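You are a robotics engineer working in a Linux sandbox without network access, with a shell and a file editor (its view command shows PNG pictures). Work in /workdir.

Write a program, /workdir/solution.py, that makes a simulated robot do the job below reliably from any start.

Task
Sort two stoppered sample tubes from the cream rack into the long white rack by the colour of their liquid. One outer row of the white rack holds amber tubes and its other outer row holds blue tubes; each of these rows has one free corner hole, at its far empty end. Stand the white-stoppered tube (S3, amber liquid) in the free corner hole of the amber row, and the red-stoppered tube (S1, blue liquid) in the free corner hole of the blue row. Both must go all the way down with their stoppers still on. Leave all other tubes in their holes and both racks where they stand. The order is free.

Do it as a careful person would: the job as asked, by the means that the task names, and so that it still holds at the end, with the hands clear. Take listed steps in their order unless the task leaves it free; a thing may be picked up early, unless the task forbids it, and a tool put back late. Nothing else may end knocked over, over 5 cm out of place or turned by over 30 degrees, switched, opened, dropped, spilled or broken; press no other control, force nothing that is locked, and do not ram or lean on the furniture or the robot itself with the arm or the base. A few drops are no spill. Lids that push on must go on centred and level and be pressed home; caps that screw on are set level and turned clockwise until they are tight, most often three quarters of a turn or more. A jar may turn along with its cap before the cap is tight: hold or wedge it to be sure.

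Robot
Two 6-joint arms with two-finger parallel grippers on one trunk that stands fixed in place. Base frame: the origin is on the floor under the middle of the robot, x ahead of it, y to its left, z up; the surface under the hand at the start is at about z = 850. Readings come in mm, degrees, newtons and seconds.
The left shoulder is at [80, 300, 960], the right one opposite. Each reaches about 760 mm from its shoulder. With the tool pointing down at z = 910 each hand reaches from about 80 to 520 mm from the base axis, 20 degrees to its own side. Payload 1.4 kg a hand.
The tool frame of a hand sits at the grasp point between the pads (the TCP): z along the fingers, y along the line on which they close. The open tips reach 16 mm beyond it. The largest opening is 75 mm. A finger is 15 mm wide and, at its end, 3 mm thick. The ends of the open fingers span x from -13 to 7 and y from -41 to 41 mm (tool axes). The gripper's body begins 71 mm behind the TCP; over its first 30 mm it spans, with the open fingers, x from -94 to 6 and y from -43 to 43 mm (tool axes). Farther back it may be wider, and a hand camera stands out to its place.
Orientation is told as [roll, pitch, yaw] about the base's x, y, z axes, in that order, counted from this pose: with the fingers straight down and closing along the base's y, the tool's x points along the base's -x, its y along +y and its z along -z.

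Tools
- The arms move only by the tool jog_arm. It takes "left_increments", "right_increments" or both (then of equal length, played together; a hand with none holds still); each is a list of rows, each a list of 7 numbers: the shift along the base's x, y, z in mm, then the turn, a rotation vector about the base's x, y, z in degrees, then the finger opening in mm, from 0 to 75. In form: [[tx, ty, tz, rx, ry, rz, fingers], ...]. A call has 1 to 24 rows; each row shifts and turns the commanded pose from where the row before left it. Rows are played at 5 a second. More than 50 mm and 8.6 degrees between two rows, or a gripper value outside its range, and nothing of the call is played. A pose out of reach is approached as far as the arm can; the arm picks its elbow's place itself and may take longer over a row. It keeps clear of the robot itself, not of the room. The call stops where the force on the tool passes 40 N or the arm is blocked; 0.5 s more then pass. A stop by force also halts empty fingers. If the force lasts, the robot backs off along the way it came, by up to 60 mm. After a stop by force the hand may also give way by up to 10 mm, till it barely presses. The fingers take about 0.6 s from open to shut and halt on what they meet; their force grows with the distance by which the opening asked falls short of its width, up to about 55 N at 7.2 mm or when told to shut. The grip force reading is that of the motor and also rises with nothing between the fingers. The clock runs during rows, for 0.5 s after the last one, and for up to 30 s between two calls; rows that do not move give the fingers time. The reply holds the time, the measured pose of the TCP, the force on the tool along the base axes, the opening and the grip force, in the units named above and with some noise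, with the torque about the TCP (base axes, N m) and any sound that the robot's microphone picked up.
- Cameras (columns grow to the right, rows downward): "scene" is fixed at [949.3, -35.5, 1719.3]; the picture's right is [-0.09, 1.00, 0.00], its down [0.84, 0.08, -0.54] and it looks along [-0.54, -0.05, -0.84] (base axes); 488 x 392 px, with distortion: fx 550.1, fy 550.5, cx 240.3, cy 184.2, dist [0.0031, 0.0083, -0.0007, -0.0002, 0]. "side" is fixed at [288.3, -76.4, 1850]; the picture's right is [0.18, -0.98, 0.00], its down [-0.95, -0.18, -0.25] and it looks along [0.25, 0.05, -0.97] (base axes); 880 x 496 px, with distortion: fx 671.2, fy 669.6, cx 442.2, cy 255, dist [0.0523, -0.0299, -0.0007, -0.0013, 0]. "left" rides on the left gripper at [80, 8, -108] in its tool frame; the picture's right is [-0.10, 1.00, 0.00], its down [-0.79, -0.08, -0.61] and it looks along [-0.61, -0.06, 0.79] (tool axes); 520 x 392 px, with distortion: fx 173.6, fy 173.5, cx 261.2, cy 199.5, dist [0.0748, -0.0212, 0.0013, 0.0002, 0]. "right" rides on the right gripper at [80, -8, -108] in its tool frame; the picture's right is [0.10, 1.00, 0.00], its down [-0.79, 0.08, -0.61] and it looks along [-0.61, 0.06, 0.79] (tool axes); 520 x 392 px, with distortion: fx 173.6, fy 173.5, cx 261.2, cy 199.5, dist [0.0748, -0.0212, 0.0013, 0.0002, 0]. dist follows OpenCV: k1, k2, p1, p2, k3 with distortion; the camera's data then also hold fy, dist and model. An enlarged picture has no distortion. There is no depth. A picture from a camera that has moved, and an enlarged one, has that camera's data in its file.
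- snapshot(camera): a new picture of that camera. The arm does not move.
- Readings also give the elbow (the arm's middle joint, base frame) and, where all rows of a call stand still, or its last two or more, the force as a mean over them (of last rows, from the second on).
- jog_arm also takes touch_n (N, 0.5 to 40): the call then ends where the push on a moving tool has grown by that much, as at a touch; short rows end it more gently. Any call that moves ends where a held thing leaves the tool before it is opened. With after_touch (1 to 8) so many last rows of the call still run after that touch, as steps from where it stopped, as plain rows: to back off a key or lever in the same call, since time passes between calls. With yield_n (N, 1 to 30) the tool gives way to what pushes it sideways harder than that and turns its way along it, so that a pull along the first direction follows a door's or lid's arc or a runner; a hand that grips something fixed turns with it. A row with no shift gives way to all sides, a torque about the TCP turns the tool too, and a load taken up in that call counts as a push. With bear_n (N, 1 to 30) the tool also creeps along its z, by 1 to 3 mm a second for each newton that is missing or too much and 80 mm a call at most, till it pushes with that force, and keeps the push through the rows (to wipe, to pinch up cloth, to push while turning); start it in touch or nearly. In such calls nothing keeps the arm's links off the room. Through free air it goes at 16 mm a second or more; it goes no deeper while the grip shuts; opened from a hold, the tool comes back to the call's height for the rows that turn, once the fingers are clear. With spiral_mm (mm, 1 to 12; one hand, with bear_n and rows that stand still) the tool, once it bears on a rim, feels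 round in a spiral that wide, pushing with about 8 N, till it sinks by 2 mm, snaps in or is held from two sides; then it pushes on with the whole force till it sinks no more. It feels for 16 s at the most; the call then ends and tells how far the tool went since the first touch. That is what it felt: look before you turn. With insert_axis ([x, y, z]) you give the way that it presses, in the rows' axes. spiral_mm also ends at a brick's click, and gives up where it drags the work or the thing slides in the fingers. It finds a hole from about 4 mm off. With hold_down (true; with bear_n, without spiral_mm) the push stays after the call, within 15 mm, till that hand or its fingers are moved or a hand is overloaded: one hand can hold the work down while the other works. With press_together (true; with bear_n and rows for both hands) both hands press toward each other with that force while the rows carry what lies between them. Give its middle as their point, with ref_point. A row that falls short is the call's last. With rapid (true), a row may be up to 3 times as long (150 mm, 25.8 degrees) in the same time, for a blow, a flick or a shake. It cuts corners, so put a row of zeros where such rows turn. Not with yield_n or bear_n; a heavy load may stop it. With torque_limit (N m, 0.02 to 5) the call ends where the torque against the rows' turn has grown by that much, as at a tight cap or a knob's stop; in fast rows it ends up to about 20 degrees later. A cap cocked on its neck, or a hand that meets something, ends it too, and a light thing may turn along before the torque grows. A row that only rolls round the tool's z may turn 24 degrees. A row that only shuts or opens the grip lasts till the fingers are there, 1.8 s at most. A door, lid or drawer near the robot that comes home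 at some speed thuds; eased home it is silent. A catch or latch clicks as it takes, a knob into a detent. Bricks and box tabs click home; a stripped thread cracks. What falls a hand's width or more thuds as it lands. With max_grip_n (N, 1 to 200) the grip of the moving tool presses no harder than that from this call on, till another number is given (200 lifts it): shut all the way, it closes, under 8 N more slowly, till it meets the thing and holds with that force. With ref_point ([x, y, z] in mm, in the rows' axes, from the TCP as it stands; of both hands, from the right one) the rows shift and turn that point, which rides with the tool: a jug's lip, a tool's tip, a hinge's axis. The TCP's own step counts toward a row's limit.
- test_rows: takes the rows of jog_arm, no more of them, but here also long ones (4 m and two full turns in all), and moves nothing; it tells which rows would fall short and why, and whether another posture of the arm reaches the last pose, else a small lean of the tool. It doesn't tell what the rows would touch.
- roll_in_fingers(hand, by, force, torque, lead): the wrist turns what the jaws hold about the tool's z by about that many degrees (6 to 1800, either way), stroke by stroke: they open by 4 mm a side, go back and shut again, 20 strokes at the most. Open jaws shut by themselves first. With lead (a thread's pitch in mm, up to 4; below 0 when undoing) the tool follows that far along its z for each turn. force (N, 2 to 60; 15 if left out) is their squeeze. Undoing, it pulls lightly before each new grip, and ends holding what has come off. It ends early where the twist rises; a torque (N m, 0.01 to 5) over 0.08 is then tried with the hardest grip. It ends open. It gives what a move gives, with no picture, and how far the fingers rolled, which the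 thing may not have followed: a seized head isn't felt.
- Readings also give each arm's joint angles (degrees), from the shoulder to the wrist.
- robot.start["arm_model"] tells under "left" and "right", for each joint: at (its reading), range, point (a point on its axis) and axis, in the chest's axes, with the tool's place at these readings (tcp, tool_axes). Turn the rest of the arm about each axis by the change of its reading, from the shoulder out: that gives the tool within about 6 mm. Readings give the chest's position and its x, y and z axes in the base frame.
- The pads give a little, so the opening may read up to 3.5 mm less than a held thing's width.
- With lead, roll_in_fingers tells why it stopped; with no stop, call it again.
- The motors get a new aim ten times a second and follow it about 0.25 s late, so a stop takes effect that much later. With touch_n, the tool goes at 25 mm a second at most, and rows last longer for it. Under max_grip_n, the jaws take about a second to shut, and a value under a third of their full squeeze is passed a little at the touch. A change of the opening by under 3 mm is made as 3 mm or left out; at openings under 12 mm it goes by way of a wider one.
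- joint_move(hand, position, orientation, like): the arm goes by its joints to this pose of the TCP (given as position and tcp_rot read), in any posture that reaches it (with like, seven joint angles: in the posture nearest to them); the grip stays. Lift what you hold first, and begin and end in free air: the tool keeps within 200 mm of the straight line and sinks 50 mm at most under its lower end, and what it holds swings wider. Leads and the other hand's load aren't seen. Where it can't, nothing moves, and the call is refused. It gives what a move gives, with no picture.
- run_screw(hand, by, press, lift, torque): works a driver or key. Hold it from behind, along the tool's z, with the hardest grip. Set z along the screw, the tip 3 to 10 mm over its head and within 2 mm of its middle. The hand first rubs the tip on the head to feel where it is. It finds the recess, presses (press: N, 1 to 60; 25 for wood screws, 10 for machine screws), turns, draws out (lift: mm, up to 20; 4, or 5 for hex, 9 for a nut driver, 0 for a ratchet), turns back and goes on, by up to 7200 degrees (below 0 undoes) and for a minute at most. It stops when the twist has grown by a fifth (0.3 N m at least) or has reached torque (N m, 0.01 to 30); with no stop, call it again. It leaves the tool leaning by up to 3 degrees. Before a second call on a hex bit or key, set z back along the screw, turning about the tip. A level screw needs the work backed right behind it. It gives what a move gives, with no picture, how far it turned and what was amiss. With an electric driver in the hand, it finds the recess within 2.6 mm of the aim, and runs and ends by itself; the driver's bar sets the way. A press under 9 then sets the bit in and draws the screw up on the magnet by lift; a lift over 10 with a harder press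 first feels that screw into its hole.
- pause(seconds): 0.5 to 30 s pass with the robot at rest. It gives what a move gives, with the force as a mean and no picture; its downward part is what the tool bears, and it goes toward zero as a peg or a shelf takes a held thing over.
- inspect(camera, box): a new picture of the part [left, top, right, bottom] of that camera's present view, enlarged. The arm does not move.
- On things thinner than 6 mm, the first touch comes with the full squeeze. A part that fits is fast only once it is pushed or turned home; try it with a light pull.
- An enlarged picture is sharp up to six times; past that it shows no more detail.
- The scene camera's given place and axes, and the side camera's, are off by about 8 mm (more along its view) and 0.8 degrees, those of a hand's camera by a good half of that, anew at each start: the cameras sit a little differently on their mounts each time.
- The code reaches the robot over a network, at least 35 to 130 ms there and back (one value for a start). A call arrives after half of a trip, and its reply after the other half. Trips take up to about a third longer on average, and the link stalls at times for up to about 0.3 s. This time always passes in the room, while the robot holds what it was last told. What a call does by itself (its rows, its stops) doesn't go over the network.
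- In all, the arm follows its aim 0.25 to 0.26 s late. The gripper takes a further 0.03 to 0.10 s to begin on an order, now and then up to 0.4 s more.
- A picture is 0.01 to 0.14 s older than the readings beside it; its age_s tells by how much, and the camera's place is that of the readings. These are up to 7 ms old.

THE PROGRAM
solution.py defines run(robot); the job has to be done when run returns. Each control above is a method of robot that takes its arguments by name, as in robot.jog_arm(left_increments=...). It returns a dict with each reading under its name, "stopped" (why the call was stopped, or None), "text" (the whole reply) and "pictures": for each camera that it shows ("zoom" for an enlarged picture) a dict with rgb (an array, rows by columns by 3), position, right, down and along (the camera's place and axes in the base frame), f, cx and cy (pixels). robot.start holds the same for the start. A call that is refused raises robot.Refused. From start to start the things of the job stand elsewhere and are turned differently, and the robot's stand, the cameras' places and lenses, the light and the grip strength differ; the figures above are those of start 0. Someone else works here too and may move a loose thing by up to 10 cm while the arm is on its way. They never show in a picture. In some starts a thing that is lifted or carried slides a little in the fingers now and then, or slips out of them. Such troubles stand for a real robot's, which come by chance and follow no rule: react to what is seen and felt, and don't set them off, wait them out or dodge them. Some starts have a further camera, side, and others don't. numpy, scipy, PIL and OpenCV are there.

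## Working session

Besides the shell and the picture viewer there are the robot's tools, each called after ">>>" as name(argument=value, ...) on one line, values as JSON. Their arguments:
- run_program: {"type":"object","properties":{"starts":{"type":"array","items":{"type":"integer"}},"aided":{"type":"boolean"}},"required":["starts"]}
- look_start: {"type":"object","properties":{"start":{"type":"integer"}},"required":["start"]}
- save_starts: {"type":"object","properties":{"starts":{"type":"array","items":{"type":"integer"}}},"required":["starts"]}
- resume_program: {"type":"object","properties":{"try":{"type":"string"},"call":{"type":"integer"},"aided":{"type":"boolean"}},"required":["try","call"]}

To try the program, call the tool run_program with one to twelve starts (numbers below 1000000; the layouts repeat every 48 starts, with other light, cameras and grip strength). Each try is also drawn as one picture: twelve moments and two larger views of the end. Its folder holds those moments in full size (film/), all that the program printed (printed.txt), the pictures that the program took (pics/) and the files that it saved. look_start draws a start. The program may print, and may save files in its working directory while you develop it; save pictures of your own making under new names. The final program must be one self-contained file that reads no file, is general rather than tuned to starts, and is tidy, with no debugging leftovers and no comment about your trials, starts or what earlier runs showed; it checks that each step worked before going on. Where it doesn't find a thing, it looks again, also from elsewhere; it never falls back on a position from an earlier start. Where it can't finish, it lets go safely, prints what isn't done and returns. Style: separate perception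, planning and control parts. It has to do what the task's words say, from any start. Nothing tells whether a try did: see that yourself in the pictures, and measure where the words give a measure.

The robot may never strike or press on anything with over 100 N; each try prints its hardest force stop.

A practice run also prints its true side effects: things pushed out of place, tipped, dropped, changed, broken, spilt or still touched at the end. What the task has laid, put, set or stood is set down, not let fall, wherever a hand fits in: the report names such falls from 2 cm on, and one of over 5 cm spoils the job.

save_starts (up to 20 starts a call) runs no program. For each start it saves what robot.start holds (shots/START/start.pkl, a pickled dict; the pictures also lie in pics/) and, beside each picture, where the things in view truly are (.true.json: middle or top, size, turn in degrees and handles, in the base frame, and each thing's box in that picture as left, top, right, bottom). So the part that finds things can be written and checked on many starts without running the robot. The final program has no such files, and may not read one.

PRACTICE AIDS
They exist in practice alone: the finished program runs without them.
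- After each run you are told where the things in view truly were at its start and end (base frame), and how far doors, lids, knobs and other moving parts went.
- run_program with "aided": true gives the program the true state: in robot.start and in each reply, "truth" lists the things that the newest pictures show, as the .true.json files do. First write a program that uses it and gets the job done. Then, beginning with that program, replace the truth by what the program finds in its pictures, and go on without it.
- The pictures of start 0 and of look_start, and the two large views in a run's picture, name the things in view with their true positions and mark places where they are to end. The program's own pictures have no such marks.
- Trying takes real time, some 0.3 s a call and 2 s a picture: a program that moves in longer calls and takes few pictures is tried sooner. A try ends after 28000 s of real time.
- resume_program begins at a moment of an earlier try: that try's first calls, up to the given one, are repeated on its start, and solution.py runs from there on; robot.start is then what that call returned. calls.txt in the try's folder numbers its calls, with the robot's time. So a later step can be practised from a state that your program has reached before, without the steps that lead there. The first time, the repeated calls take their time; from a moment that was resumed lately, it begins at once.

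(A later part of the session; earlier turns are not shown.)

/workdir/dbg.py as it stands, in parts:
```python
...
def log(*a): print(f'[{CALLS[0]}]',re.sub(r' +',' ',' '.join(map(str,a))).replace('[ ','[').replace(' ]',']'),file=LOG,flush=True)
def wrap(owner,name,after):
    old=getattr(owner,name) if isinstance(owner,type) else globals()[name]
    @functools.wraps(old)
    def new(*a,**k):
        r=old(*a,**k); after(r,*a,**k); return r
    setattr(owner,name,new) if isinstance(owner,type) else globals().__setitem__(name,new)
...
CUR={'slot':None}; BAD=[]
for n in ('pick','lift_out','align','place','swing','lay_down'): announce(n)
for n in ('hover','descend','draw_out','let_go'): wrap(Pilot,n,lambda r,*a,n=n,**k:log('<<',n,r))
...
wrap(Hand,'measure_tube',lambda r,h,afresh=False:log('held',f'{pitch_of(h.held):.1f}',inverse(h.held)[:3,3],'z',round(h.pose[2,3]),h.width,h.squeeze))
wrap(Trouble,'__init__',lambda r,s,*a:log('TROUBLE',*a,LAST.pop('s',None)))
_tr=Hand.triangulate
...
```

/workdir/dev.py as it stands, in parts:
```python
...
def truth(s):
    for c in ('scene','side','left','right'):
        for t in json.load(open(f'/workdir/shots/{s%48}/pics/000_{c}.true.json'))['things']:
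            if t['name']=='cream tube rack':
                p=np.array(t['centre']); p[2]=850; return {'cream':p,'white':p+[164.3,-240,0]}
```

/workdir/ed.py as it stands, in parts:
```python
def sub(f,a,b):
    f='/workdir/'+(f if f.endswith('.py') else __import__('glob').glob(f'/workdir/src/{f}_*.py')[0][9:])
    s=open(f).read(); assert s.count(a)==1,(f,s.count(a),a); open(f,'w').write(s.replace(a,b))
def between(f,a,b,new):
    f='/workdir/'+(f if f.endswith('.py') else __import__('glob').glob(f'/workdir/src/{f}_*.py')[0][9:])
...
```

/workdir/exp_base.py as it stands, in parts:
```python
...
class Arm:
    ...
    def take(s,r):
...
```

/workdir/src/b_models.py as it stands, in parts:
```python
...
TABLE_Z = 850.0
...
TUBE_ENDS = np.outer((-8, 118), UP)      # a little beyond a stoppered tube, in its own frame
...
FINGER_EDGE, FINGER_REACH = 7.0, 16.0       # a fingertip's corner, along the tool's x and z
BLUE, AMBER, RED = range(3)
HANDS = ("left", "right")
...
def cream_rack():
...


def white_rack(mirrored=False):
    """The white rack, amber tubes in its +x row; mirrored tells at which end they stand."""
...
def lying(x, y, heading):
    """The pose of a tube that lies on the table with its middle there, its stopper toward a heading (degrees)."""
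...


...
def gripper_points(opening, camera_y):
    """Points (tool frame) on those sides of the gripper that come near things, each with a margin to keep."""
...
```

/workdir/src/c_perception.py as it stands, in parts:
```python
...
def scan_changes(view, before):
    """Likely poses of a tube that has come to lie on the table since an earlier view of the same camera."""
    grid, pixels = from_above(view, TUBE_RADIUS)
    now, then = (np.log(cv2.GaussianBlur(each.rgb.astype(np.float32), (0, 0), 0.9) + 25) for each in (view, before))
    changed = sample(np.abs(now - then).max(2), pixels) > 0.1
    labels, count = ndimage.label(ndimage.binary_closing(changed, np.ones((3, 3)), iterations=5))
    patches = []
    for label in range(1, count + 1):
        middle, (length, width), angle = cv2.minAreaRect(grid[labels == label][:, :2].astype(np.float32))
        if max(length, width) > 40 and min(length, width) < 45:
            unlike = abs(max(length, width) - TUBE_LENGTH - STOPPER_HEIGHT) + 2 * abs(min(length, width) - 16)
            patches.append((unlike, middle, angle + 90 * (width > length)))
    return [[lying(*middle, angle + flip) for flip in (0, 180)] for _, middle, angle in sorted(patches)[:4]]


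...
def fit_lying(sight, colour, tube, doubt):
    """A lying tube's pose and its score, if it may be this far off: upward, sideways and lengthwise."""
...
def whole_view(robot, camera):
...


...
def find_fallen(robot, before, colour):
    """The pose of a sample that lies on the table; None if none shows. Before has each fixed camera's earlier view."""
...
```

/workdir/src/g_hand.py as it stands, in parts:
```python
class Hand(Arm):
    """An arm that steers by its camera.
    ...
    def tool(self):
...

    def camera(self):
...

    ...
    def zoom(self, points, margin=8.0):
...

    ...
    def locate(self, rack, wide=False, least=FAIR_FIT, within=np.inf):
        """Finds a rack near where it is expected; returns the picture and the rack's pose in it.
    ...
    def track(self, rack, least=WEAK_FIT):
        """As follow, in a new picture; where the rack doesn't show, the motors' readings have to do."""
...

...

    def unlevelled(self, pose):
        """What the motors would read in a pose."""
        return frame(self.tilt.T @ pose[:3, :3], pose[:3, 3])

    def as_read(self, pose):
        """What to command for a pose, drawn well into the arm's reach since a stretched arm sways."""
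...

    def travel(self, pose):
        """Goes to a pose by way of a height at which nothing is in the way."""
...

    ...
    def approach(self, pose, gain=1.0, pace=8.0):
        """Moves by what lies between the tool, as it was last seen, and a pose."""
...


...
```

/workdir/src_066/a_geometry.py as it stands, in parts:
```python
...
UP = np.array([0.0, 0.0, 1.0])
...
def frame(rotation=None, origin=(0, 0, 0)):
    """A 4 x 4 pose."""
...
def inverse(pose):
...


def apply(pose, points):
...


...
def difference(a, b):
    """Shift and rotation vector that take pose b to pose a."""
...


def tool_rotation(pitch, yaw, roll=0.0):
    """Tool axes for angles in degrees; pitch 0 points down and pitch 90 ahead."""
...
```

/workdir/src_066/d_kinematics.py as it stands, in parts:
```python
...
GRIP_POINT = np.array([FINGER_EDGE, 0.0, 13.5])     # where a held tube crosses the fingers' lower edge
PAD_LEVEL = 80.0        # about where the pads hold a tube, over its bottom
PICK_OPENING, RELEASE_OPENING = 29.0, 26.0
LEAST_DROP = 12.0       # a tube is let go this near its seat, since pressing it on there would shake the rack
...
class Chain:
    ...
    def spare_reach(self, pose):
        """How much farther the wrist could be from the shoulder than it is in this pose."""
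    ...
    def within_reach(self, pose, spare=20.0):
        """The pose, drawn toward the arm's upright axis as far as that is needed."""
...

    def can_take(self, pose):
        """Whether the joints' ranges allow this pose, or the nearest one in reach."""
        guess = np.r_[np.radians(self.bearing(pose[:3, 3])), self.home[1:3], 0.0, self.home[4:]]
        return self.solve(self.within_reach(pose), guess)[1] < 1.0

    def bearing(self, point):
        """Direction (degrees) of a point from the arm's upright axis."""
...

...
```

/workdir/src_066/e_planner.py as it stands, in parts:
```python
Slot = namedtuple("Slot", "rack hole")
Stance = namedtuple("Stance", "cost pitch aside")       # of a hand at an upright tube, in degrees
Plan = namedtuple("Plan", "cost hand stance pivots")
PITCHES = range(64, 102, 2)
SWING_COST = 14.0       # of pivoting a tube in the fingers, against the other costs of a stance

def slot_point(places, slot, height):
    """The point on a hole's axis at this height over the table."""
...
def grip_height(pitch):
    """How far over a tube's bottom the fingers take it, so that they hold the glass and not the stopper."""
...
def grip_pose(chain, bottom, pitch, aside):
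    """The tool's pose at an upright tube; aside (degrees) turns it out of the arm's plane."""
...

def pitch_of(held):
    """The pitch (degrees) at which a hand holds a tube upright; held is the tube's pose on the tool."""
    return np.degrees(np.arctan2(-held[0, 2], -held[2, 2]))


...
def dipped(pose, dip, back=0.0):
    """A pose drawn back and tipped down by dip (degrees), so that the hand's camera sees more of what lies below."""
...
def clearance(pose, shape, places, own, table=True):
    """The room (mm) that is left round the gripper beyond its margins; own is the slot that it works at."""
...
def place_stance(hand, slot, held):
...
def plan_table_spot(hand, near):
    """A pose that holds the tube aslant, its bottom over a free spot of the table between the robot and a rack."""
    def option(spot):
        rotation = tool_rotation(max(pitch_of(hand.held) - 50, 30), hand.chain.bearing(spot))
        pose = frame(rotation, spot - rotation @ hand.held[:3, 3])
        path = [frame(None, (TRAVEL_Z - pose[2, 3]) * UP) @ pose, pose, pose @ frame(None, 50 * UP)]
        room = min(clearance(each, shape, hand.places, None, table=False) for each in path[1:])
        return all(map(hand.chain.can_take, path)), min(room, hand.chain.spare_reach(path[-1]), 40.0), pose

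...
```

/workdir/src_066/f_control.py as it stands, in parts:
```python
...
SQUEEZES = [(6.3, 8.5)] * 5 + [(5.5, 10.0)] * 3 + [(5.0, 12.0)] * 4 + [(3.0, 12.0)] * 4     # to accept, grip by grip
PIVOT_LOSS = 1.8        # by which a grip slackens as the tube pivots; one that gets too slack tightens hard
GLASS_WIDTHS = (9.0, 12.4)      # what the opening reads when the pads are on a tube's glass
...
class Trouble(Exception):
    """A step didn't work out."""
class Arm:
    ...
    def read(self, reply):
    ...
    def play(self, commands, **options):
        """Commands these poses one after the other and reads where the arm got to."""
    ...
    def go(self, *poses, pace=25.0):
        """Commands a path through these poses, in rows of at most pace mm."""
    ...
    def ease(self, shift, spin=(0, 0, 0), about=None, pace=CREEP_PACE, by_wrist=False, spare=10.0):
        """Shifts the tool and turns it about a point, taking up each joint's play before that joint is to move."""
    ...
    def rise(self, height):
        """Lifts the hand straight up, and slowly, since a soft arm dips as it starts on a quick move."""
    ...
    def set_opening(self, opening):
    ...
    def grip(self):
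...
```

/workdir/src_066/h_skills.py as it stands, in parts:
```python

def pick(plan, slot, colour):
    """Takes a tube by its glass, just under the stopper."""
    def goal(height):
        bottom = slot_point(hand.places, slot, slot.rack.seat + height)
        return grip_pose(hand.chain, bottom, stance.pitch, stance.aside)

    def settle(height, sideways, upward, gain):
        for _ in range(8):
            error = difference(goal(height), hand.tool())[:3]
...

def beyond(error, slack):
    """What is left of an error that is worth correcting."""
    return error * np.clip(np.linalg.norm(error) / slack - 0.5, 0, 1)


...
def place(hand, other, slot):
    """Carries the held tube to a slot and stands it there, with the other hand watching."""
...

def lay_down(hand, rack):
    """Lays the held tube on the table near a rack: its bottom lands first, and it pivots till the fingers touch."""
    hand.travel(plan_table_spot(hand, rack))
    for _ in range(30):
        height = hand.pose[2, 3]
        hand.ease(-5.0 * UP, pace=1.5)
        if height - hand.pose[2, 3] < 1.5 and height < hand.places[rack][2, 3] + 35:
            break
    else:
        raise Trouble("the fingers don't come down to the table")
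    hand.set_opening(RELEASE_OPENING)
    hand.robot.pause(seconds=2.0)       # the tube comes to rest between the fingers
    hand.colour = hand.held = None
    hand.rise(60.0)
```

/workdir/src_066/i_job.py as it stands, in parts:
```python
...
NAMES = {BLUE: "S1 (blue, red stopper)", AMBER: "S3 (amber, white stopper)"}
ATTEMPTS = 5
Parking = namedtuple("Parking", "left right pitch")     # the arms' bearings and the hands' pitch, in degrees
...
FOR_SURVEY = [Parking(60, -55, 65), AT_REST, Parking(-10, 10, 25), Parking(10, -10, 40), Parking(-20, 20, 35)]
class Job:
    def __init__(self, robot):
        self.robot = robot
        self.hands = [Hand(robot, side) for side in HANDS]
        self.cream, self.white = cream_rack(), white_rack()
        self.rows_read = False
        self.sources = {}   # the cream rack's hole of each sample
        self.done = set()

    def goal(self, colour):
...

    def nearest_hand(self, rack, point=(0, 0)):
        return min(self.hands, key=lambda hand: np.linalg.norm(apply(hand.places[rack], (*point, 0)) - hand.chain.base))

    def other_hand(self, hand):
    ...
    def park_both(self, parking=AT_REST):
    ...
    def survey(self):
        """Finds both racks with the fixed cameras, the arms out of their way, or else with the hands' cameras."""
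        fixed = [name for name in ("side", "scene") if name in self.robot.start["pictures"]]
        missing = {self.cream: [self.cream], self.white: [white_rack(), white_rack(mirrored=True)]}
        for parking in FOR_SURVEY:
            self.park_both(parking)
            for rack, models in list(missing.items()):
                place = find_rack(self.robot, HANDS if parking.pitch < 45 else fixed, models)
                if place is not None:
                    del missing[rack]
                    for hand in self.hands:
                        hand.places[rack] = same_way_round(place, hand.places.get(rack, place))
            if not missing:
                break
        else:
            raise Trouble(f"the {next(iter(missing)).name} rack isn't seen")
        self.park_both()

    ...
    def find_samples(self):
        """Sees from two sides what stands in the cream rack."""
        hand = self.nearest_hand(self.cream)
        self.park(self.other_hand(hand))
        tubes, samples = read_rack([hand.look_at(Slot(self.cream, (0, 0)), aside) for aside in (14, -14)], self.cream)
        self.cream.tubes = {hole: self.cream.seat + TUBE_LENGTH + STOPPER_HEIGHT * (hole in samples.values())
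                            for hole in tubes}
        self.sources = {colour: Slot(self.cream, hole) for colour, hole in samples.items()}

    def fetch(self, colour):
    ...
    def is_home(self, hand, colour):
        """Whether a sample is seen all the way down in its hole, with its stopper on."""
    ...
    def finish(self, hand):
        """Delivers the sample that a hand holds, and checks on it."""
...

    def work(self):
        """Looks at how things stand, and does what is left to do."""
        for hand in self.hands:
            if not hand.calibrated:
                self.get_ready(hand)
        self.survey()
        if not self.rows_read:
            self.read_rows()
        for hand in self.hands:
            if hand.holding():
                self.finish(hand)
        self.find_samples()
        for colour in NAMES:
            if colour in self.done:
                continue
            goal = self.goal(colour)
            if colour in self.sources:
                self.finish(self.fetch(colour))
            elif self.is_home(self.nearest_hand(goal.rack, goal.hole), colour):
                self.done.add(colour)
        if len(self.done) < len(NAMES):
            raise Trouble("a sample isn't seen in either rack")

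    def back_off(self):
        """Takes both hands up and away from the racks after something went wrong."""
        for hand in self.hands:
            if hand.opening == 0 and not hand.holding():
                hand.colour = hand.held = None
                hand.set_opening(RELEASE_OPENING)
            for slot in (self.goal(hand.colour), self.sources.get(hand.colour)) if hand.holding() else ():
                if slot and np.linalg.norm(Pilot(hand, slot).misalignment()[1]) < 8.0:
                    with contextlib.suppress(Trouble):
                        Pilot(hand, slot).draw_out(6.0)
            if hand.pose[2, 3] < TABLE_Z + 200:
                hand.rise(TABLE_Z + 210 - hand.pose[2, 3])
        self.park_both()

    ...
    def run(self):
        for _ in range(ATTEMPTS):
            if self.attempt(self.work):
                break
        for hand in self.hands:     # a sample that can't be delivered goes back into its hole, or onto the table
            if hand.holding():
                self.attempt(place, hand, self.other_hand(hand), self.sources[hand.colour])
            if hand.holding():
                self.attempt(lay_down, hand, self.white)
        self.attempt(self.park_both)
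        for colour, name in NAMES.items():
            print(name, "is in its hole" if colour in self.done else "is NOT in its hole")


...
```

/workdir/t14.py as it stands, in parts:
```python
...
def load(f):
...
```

View /workdir/v/a.png

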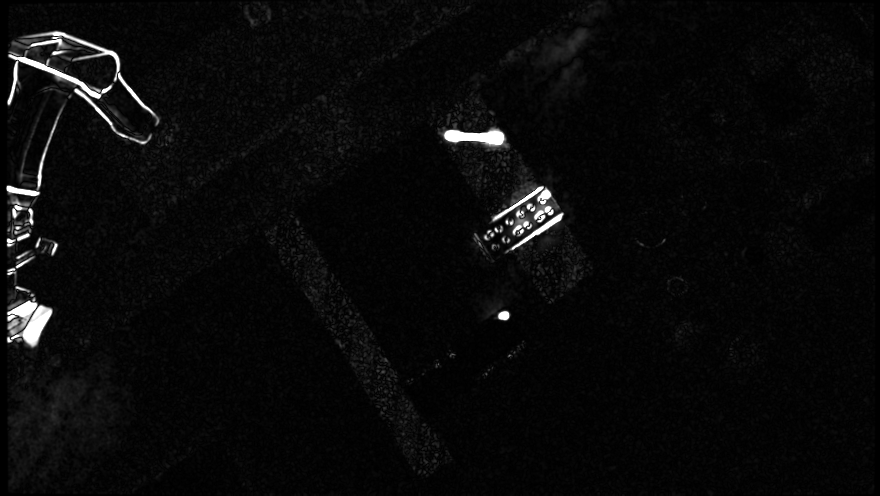

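```bash
cd /workdir && python3 - <<'E'
from ed import *
sub('c','pixels) > 0.1\n','pixels) > 0.13\n')
sub('d','''        guess = np.r_[np.radians(self.bearing(pose[:3, 3])), self.home[1:3], 0.0, self.home[4:]]''','''        guess = np.r_[np.radians(self.bearing(pose[:3, 3])), self.home[1:3], 0.0, self.home[4:]]''')
sub('e','''Plan = namedtuple("Plan", "cost hand stance pivots")
''','''Plan = namedtuple("Plan", "cost hand stance pivots")
Pinch = namedtuple("Pinch", "hand tilt flip target")    # at a lying tube; target: where to move it first, if at all
''')
sub('e','''def pitch_of(held):''','''def pinch_pose(tube, tilt, flip):
    """The tool's pose over a lying tube; tilt leans it along the tube, and flip turns it about (degrees)."""
    rotation = tool_rotation(tilt, np.degrees(np.arctan2(tube[1, 2], tube[0, 2])) + flip)
    depth = (PINCH_HEIGHT - FINGER_EDGE * np.sin(np.radians(tilt))) / np.cos(np.radians(tilt))
    return frame(rotation, apply(tube, grip_height(90 + tilt) * UP) - rotation @ (FINGER_EDGE, 0, depth))


def pitch_of(held):''')
sub('d','''PAD_LEVEL = 80.0 ''','''PINCH_HEIGHT = 12.0     # of the tool over a lying tube's axis, with the fingertips just off the table
PAD_LEVEL = 80.0 ''')
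sub('e','''        rotation = tool_rotation(max(pitch_of(hand.held) - 50, 30), hand.chain.bearing(spot))''','''        rotation = tool_rotation(max(pitch_of(hand.held) - 50, 30), hand.chain.bearing(spot))''')
open('/workdir/src/e_planner.py','a').write('''

def can_pinch(hand, pose):
    """Whether a hand reaches this pose at the table from above, and has room there."""
    shape = gripper_points(44.0, hand.camera_y)
    path = [hand.chain.within_reach(frame(None, height * UP) @ pose, 10.0) for height in (0, 50, 100, 150)]
    return (hand.chain.spare_reach(frame(None, 50 * UP) @ pose) > 10 and all(map(hand.chain.can_take, path))
            and min(clearance(each, shape, hand.places, None, table=False) for each in path) > 3.0)


def plan_pinch(hands, tube, slot):
    """How to take a lying tube so that it can be stood in a slot, or else to move it to where it can be so taken."""
    def directly(tube):
        for tilt, hand in itertools.product((-18, -12, -6, 0), hands):
            pose = pinch_pose(tube, tilt, 0)
            if can_pinch(hand, pose) and place_stance(hand, slot, inverse(pose) @ tube).cost < np.inf:
                return Pinch(hand, tilt, 0, None)
        return None

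    def by_moving_it():
        for tilt, flip, hand in itertools.product((0, 15, -15, 30, -30), (0, 180), hands):
            if not can_pinch(hand, pinch_pose(tube, tilt, flip)):
                continue
            x, y = hand.chain.tool[:2, 3]       # the hand starts over the table
            for y, turned in itertools.product(y * np.array([1, 0.6, 1.4, 0.3]), (0, 50, -50, 85, -85)):
                target = lying(x + 30, y, hand.chain.bearing((x + 30, y)) + turned)
                if can_pinch(hand, pinch_pose(target, tilt, flip)) and directly(target):
                    return Pinch(hand, tilt, flip, target)
        return None

    return directly(tube) or by_moving_it()
''')
sub('g','''    def unlevelled(self, pose):''','''    def locate_lying(self, tube, colour, doubt):
        """The pose of a tube that lies on the table, within doubt of a guess."""
        view = self.zoom(apply(inverse(self.camera()) @ tube, TUBE_ENDS), 6.0 + doubt)
        tube, score = fit_lying((view, self.camera()), colour, tube, (doubt / 2, doubt, doubt))
        if score < LYING_FIT:
            raise Trouble(f"the {self.side} camera doesn't see the tube where it should lie")
        return tube

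    def unlevelled(self, pose):''')
between('h','def pick(plan','def beyond(','''def take(hand, goal, look, pivots=0):
    """Comes down on a tube and closes lightly on its glass.

    Goal gives the tool's pose at a height over the grip, by what the last look showed.
    """
    def settle(height, sideways, upward, gain):
        for _ in range(8):
            error = difference(goal(height), hand.tool())[:3]
            if np.hypot(*error[:2]) < sideways and abs(error[2]) < upward:
                return
            hand.ease(gain * error, pace=4.0)
            look()
        if np.linalg.norm(error) > 2 * np.hypot(sideways, upward):
            raise Trouble("the hand doesn't come to rest at the tube")

    look()
    hand.approach(goal(52))
    look()
    settle(48, 3.0, 8.0, 0.9)
    hand.opening = PICK_OPENING
    for height in (32, 16, 6):
        hand.approach(goal(height))
        look()
    lower = 0.0
    for attempt, (least, most) in enumerate(SQUEEZES, 1):
        settle(-lower, 1.4, 1.8, 0.75)
        hand.grip()
        if GLASS_WIDTHS[0] < hand.width < GLASS_WIDTHS[1] and least < hand.squeeze - PIVOT_LOSS * pivots < most:
            return
        if hand.width > GLASS_WIDTHS[1] and hand.squeeze > SQUEEZES[-1][0]:    # the pads are on the stopper
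            lower = 4.0
        hand.set_opening(PICK_OPENING - 1.2 * attempt % 3)      # how hard the jaws land depends on where they start
        look()
    raise Trouble("the fingers don't close lightly on the glass")


def pick(plan, slot, colour):
    """Takes a tube in its hole by the glass, just under the stopper."""
    def goal(height):
        bottom = slot_point(hand.places, slot, slot.rack.seat + height)
        return grip_pose(hand.chain, bottom, stance.pitch, stance.aside)

    hand, stance = plan.hand, plan.stance
    hand.opening = WIDE_OPENING
    hand.go(hand.as_read(dipped(goal(72), stance.pitch - 66)))
    take(hand, goal, lambda: hand.locate(slot.rack), plan.pivots)
    hand.track(slot.rack)
    hand.colour = colour
    hand.held = inverse(hand.tool()) @ frame(None, slot_point(hand.places, slot, slot.rack.seat))


def pinch_up(pinch, tube, colour):
    """Lifts a tube that lies on the table."""
    def goal(height):
        return frame(None, height * UP) @ pinch_pose(tube, pinch.tilt, pinch.flip)

    def look():
        nonlocal tube, seen_from
        doubt = 1.5 + 0.06 * np.linalg.norm(difference(hand.pose, seen_from) * np.repeat([1, 150], 3))
        tube, seen_from = hand.locate_lying(tube, colour, min(doubt, 12.0)), hand.pose

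    hand, seen_from = pinch.hand, np.eye(4)
    hand.opening = WIDE_OPENING
    hand.travel(goal(150))
    look()
    hand.go(hand.as_read(goal(80)))
    take(hand, goal, look)
    hand.colour, hand.held = colour, inverse(hand.tool()) @ tube
    hand.rise(100.0)


''')
between('h','def lay_down(',None,'''def lay_down(hand, pose):
    """Lowers the held tube from a pose over the table till the fingers touch it; one held aslant pivots as it lands."""
    hand.travel(pose)
    for _ in range(30):
        height = hand.pose[2, 3]
        hand.ease(-5.0 * UP, pace=1.5)
        if height - hand.pose[2, 3] < 1.5 and height < TABLE_Z + 40:
            break
    else:
        raise Trouble("the fingers don't come down to the table")
    hand.set_opening(RELEASE_OPENING)
    hand.robot.pause(seconds=2.0)       # the tube comes to rest between the fingers
    hand.colour = hand.held = None
    hand.rise(60.0)
''')
sub('d','PICK_OPENING, RELEASE_OPENING = 29.0, 26.0','WIDE_OPENING, PICK_OPENING, RELEASE_OPENING = 44.0, 29.0, 26.0')
sub('e','gripper_points(44.0,','gripper_points(WIDE_OPENING,')
# job
sub('i','ATTEMPTS = 5','ATTEMPTS = 7')
sub('i','''        self.done = set()
''','''        self.bare_table = {}    # each fixed camera's view before anything could fall
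        self.done = set()
''')
sub('i','''            self.park_both(parking)
            for rack, models''','''            self.park_both(parking)
            self.bare_table = self.bare_table or {name: whole_view(self.robot, name) for name in fixed}
            for rack, models''')
sub('i','''        """Sees from two sides what stands in the cream rack."""''','''        """Sees from two sides what stands in the cream rack; returns the colours of the samples there."""''')
sub('i','''        self.sources = {colour: Slot(self.cream, hole) for colour, hole in samples.items()}
''','''        self.sources.update({colour: Slot(self.cream, hole) for colour, hole in samples.items()})
        return set(samples)
''')
sub('i','''    def work(self):''','''    def retrieve(self, colour):
        """Stands a sample that has fallen onto the table back in the cream rack, or first moves it to where it can."""
        self.park_both(FOR_SURVEY[0])
        tube = find_fallen(self.robot, self.bare_table, colour) if colour in self.sources else None
        if tube is None:
            raise Trouble(f"{NAMES[colour]} isn't seen in either rack or on the table")
        pinch = plan_pinch(self.hands, tube, self.sources[colour])
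        if pinch is None:
            raise Trouble(f"{NAMES[colour]} lies where neither hand can take it")
        self.park_both()
        pinch_up(pinch, tube, colour)
        if pinch.target is None:
            place(pinch.hand, self.other_hand(pinch.hand), self.sources[colour])
        else:
            lay_down(pinch.hand, frame(None, 40 * UP) @ pinch_pose(pinch.target, pinch.tilt, pinch.flip))

    def work(self):''')
between('i','        self.find_samples()\n        for colour','    def back_off','''        in_cream_rack = self.find_samples()
        for colour in self.left():
            goal = self.goal(colour)
            if colour in in_cream_rack:
                self.finish(self.fetch(colour))
            elif self.is_home(self.nearest_hand(goal.rack, goal.hole), colour):
                self.done.add(colour)
        for colour in self.left():
            self.retrieve(colour)

''')
sub('i','''    def nearest_hand(''','''    def left(self):
        """The samples that are still to be delivered."""
        return [colour for colour in NAMES if colour not in self.done]

    def nearest_hand(''')
sub('i','''            if self.attempt(self.work):
                break
''','''            if self.left():
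                self.attempt(self.work)
''')
sub('i','self.attempt(lay_down, hand, self.white)','self.attempt(lay_down, hand, plan_table_spot(hand, self.white))')
sub('dbg.py',"'swing','lay_down')","'swing','lay_down','pinch_up')")
sub('dbg.py',"wrap(Trouble,","""def _ly(t): return f'{apply(t,55*UP)} hd {np.degrees(np.arctan2(t[1,2],t[0,2])):.0f} el {np.degrees(t[2,2]):.1f}'
wrap(None,'fit_lying',lambda r,s,c,t,d:log('lying',_ly(r[0]),f'score {r[1]:.2f} doubt {d[1]:.1f}',apply(inverse(t),apply(r[0],55*UP))-55*UP))
wrap(None,'plan_pinch',lambda r,*a:log('pinch',r and (r.hand.side,r.tilt,r.flip,None if r.target is None else _ly(r.target))))
wrap(Trouble,""")
E
cat > x_drop.py <<'E'


_run2=run
def run(robot):
    rng=np.random.default_rng(int(abs(robot.start['pictures']['scene']['position'][0])*1000)+SEED); n=[0]; oldl=lift_out; which=rng.integers(1,3) if FULL else 1
    def lo(hand,other,slot):
        oldl(hand,other,slot); n[0]+=1
        if n[0]==which:
            c=hand.places[slot.rack][:3,3]; x0=hand.chain.tool[0,3]
            p=np.array([rng.uniform(x0+40,max(x0+60,min(c[0]+20,560))),c[1]-rng.uniform(150,260),rng.uniform(990,1060)])
            hand.travel(frame(tool_rotation(rng.uniform(35,65),hand.chain.bearing(p)+rng.uniform(-50,50)),p))
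            log('DROP at',hand.pose[:3,3]); hand.set_opening(30.0); hand.opening=0.0; hand.play([hand.command]*5); raise Trouble('forced drop')
    globals()['lift_out']=lo
    if not FULL:
        oldf=Job.fetch
        def fetch(job,c):
            if n[0]:
                if c==BLUE: print('back in the cream rack'); raise SystemError('end of test')
                job.done.add(c); job.retrieve(BLUE); raise Trouble('next round')
            return oldf(job,c)
        Job.fetch=fetch
    _run2(robot)
SEED=0; FULL=False
E
./mk.sh dbg.py x_drop.py; cat > t65.py <<'E'
from dev import *
s=pickle.load(open('shots/3/start.pkl','rb'))
class R: start=s
H=[Hand(R,h) for h in HANDS]; cr,wh=cream_rack(),white_rack()
cr.tubes={(-13.,-65.):105,(-13.,13.):116,(13.,-13.):105,(13.,39.):105}
for h in H: h.places={cr:frame(None,truth(3)['cream']),wh:frame(None,truth(3)['white'])}
print(truth(3))
T=0
for x in (390,440,490,540,590):
    row=''
    for y in range(400,-301,-100):
        d=a=0
        for hd in range(10,360,60):
            t=time.time(); p=plan_pinch(H,lying(x,y,hd),Slot(cr,(-13.,65.))); T=max(T,time.time()-t)
            a+=p is not None; d+=p is not None and p.target is None
        row+=f' {d}/{a}'
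    print(x,row,round(T,1),flush=True)
E
time python3 t65.py
```

```text
{'cream': array([546., 190., 850.]), 'white': array([710.3, -50. , 850. ])}
390  2/5 2/5 0/3 0/4 0/4 0/4 2/5 2/5 0.9
440  2/5 2/5 0/2 0/2 0/3 0/3 2/5 2/5 0.9
490  2/5 1/2 0/0 0/0 0/3 0/2 2/5 1/4 0.9
540  0/2 0/0 0/0 0/0 0/0 0/2 0/3 0/3 0.9
590  0/2 0/0 0/0 0/0 0/0 0/0 0/3 0/1 0.9
real	1m24.395s
user	1m23.843s
sys	0m0.084s
```

```bash
cd /workdir && cat > t66.py <<'E'
exec(open('t65.py').read().split('T=0')[0])
slot=Slot(cr,(-13.,65.))
for (x,y) in ((420,300),(420,100),(480,0)):
  for hd in (0,45,90,-45,-90):
    o=[]
    for hand in H:
      for tilt in (-18,-6,0,10):
        tube=lying(x,y,hd); pose=pinch_pose(tube,tilt,0); shape = gripper_points(WIDE_OPENING, hand.camera_y)
        path = [hand.chain.within_reach(frame(None, height * UP) @ pose, 10.0) for height in (0, 50, 100, 150)]
        sp=hand.chain.spare_reach(frame(None, 50 * UP) @ pose)
        if sp<-30: continue
        o.append(f"{hand.side[0]}{tilt}: s{sp:.0f} {''.join(str(int(hand.chain.can_take(p))) for p in path)} c{min(clearance(each, shape, hand.places, None, table=False) for each in path):.0f} p{place_stance(hand, slot, inverse(pose) @ tube).cost:.0f}")
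    print(x,y,hd,' | '.join(o))
E
python3 t66.py
```

```text
{'cream': array([546., 190., 850.]), 'white': array([710.3, -50. , 850. ])}
420 300 0 l-18: s-4 0000 c-12 p6 | l-6: s34 1100 c9 p23 | l0: s55 1110 c17 p56 | l10: s93 1111 c28 pinf
420 300 45 l-18: s25 1000 c20 p6 | l-6: s55 1100 c20 p23 | l0: s72 1110 c20 p56 | l10: s100 1111 c20 pinf
420 300 90 l-18: s104 1110 c51 p6 | l-6: s111 1110 c45 p23 | l0: s113 1110 c41 p56 | l10: s116 1110 c38 pinf
420 300 -45 l-18: s25 1000 c-12 p6 | l-6: s55 1100 c4 p23 | l0: s72 1110 c12 p56 | l10: s100 1111 c20 pinf
420 300 -90 l-18: s104 1110 c37 p6 | l-6: s111 1110 c38 p23 | l0: s113 1110 c38 p56 | l10: s116 1110 c38 pinf
420 100 0 l-6: s-4 1000 c-11 p23 | l0: s15 1100 c-6 p56 | l10: s50 1110 c-7 pinf
420 100 45 l-18: s26 1000 c-12 p6 | l-6: s43 1100 c5 p23 | l0: s51 1100 c4 p56 | l10: s64 1110 c5 pinf
420 100 90 l-18: s127 1111 c37 p6 | l-6: s110 1111 c38 p23 | l0: s100 1110 c38 p56 | l10: s83 1110 c38 pinf
420 100 -45 l-6: s-11 1000 c11 p23 | l0: s10 1100 c12 p56 | l10: s48 1110 c20 pinf
420 100 -90 l-18: s2 1000 c38 p6 | l-6: s26 1100 c38 p23 | l0: s38 1100 c38 p56 | l10: s59 1110 c38 pinf | r-18: s58 0000 c38 p89 | r-6: s23 0000 c38 p28 | r0: s5 0000 c38 p60 | r10: s-25 0000 c51 pinf
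480 0 0 
480 0 45 l10: s-28 1100 c11 pinf
480 0 90 l-18: s52 1111 c-12 p6 | l-6: s27 0010 c-5 p23 | l0: s14 0000 c-6 p56 | l10: s-9 0000 c6 pinf
480 0 -45 r10: s-28 1100 c83 pinf
480 0 -90 r-18: s52 1111 c98 p89 | r-6: s27 0010 c70 p28 | r0: s14 0000 c57 p60 | r10: s-9 0000 c43 pinf
```

```bash
cd /workdir; ls; wc -l src/*.py; cat mk.sh; cat x_drop.py; cat t65.py; cat t66.py
```

```text
__pycache__
an1.py
an3.py
cal11.pkl
cal8.pkl
dbg.py
dev.py
e1.py
e10.py
e2.py
e3.py
e4.py
e5.py
e6.py
e7.py
e8.py
e9.py
ed.py
exp1.py
exp10.py
exp11.py
exp12.py
exp13.py
exp2.py
exp3.py
exp4.py
exp5.py
exp6.py
exp7.py
exp8.py
exp9.py
exp_base.py
expb.py
expr.py
fr.py
geo1.py
geo2.py
geo3.py
geo_c.pkl
geo_init.pkl
geo_w.pkl
kin.py
lg.py
lm.py
m.sh
mk.sh
mont.py
pc.py
pics
plot.py
runs
shots
solution.py
solution_dbg_bak.py
src
src_032
src_048
src_051
src_053
src_054
src_057
src_058
src_064
src_066
start0
summ.py
t1.py
t10.py
t11.py
t12.py
t13.py
t14.py
t15.py
t16.py
t17.py
t18.py
t19.py
t2.py
t20.py
t21.py
t22.py
t23.py
t24.py
t25.py
t26.py
t27.py
t28.py
t29.py
t3.py
t30.py
t31.py
t32.py
t33.py
t34.py
t4.py
t40.py
t41.py
t42.py
t43.py
t44.py
t45.py
t46.py
t47.py
t48.py
t49.py
t5.py
t50.py
t51.py
t52.py
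t53.py
t54.py
t6.py
t60.pkl
t60.py
t61.py
t62.py
t63.py
t64.py
t65.py
t66.py
t7.py
t8.py
t9.py
t_fit.py
t_scan.py
tile.py
trk.py
v
vz.py
x_catch.py
x_drop.py
x_lift.py
x_play.py
x_rise.py
x_seat.py
x_sur.py
x_var.py
   74 src/a_geometry.py
  178 src/b_models.py
  487 src/c_perception.py
  102 src/d_kinematics.py
  224 src/e_planner.py
   96 src/f_control.py
  249 src/g_hand.py
  304 src/h_skills.py
  212 src/i_job.py
 1926 total
#!/bin/bash
cd /workdir; cat src/[a-z]_*.py $@ > solution.py; python3 -m py_compile solution.py


_run2=run
def run(robot):
    rng=np.random.default_rng(int(abs(robot.start['pictures']['scene']['position'][0])*1000)+SEED); n=[0]; oldl=lift_out; which=rng.integers(1,3) if FULL else 1
    def lo(hand,other,slot):
        oldl(hand,other,slot); n[0]+=1
        if n[0]==which:
            c=hand.places[slot.rack][:3,3]; x0=hand.chain.tool[0,3]
            p=np.array([rng.uniform(x0+40,max(x0+60,min(c[0]+20,560))),c[1]-rng.uniform(150,260),rng.uniform(990,1060)])
            hand.travel(frame(tool_rotation(rng.uniform(35,65),hand.chain.bearing(p)+rng.uniform(-50,50)),p))
            log('DROP at',hand.pose[:3,3]); hand.set_opening(30.0); hand.opening=0.0; hand.play([hand.command]*5); raise Trouble('forced drop')
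    globals()['lift_out']=lo
    if not FULL:
        oldf=Job.fetch
        def fetch(job,c):
            if n[0]:
                if c==BLUE: print('back in the cream rack'); raise SystemError('end of test')
                job.done.add(c); job.retrieve(BLUE); raise Trouble('next round')
            return oldf(job,c)
        Job.fetch=fetch
    _run2(robot)
SEED=0; FULL=False
from dev import *
s=pickle.load(open('shots/3/start.pkl','rb'))
class R: start=s
H=[Hand(R,h) for h in HANDS]; cr,wh=cream_rack(),white_rack()
cr.tubes={(-13.,-65.):105,(-13.,13.):116,(13.,-13.):105,(13.,39.):105}
for h in H: h.places={cr:frame(None,truth(3)['cream']),wh:frame(None,truth(3)['white'])}
print(truth(3))
T=0
for x in (390,440,490,540,590):
    row=''
    for y in range(400,-301,-100):
        d=a=0
        for hd in range(10,360,60):
            t=time.time(); p=plan_pinch(H,lying(x,y,hd),Slot(cr,(-13.,65.))); T=max(T,time.time()-t)
            a+=p is not None; d+=p is not None and p.target is None
        row+=f' {d}/{a}'
    print(x,row,round(T,1),flush=True)
exec(open('t65.py').read().split('T=0')[0])
slot=Slot(cr,(-13.,65.))
for (x,y) in ((420,300),(420,100),(480,0)):
  for hd in (0,45,90,-45,-90):
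    o=[]
    for hand in H:
      for tilt in (-18,-6,0,10):
        tube=lying(x,y,hd); pose=pinch_pose(tube,tilt,0); shape = gripper_points(WIDE_OPENING, hand.camera_y)
        path = [hand.chain.within_reach(frame(None, height * UP) @ pose, 10.0) for height in (0, 50, 100, 150)]
        sp=hand.chain.spare_reach(frame(None, 50 * UP) @ pose)
        if sp<-30: continue
        o.append(f"{hand.side[0]}{tilt}: s{sp:.0f} {''.join(str(int(hand.chain.can_take(p))) for p in path)} c{min(clearance(each, shape, hand.places, None, table=False) for each in path):.0f} p{place_stance(hand, slot, inverse(pose) @ tube).cost:.0f}")
    print(x,y,hd,' | '.join(o))
```

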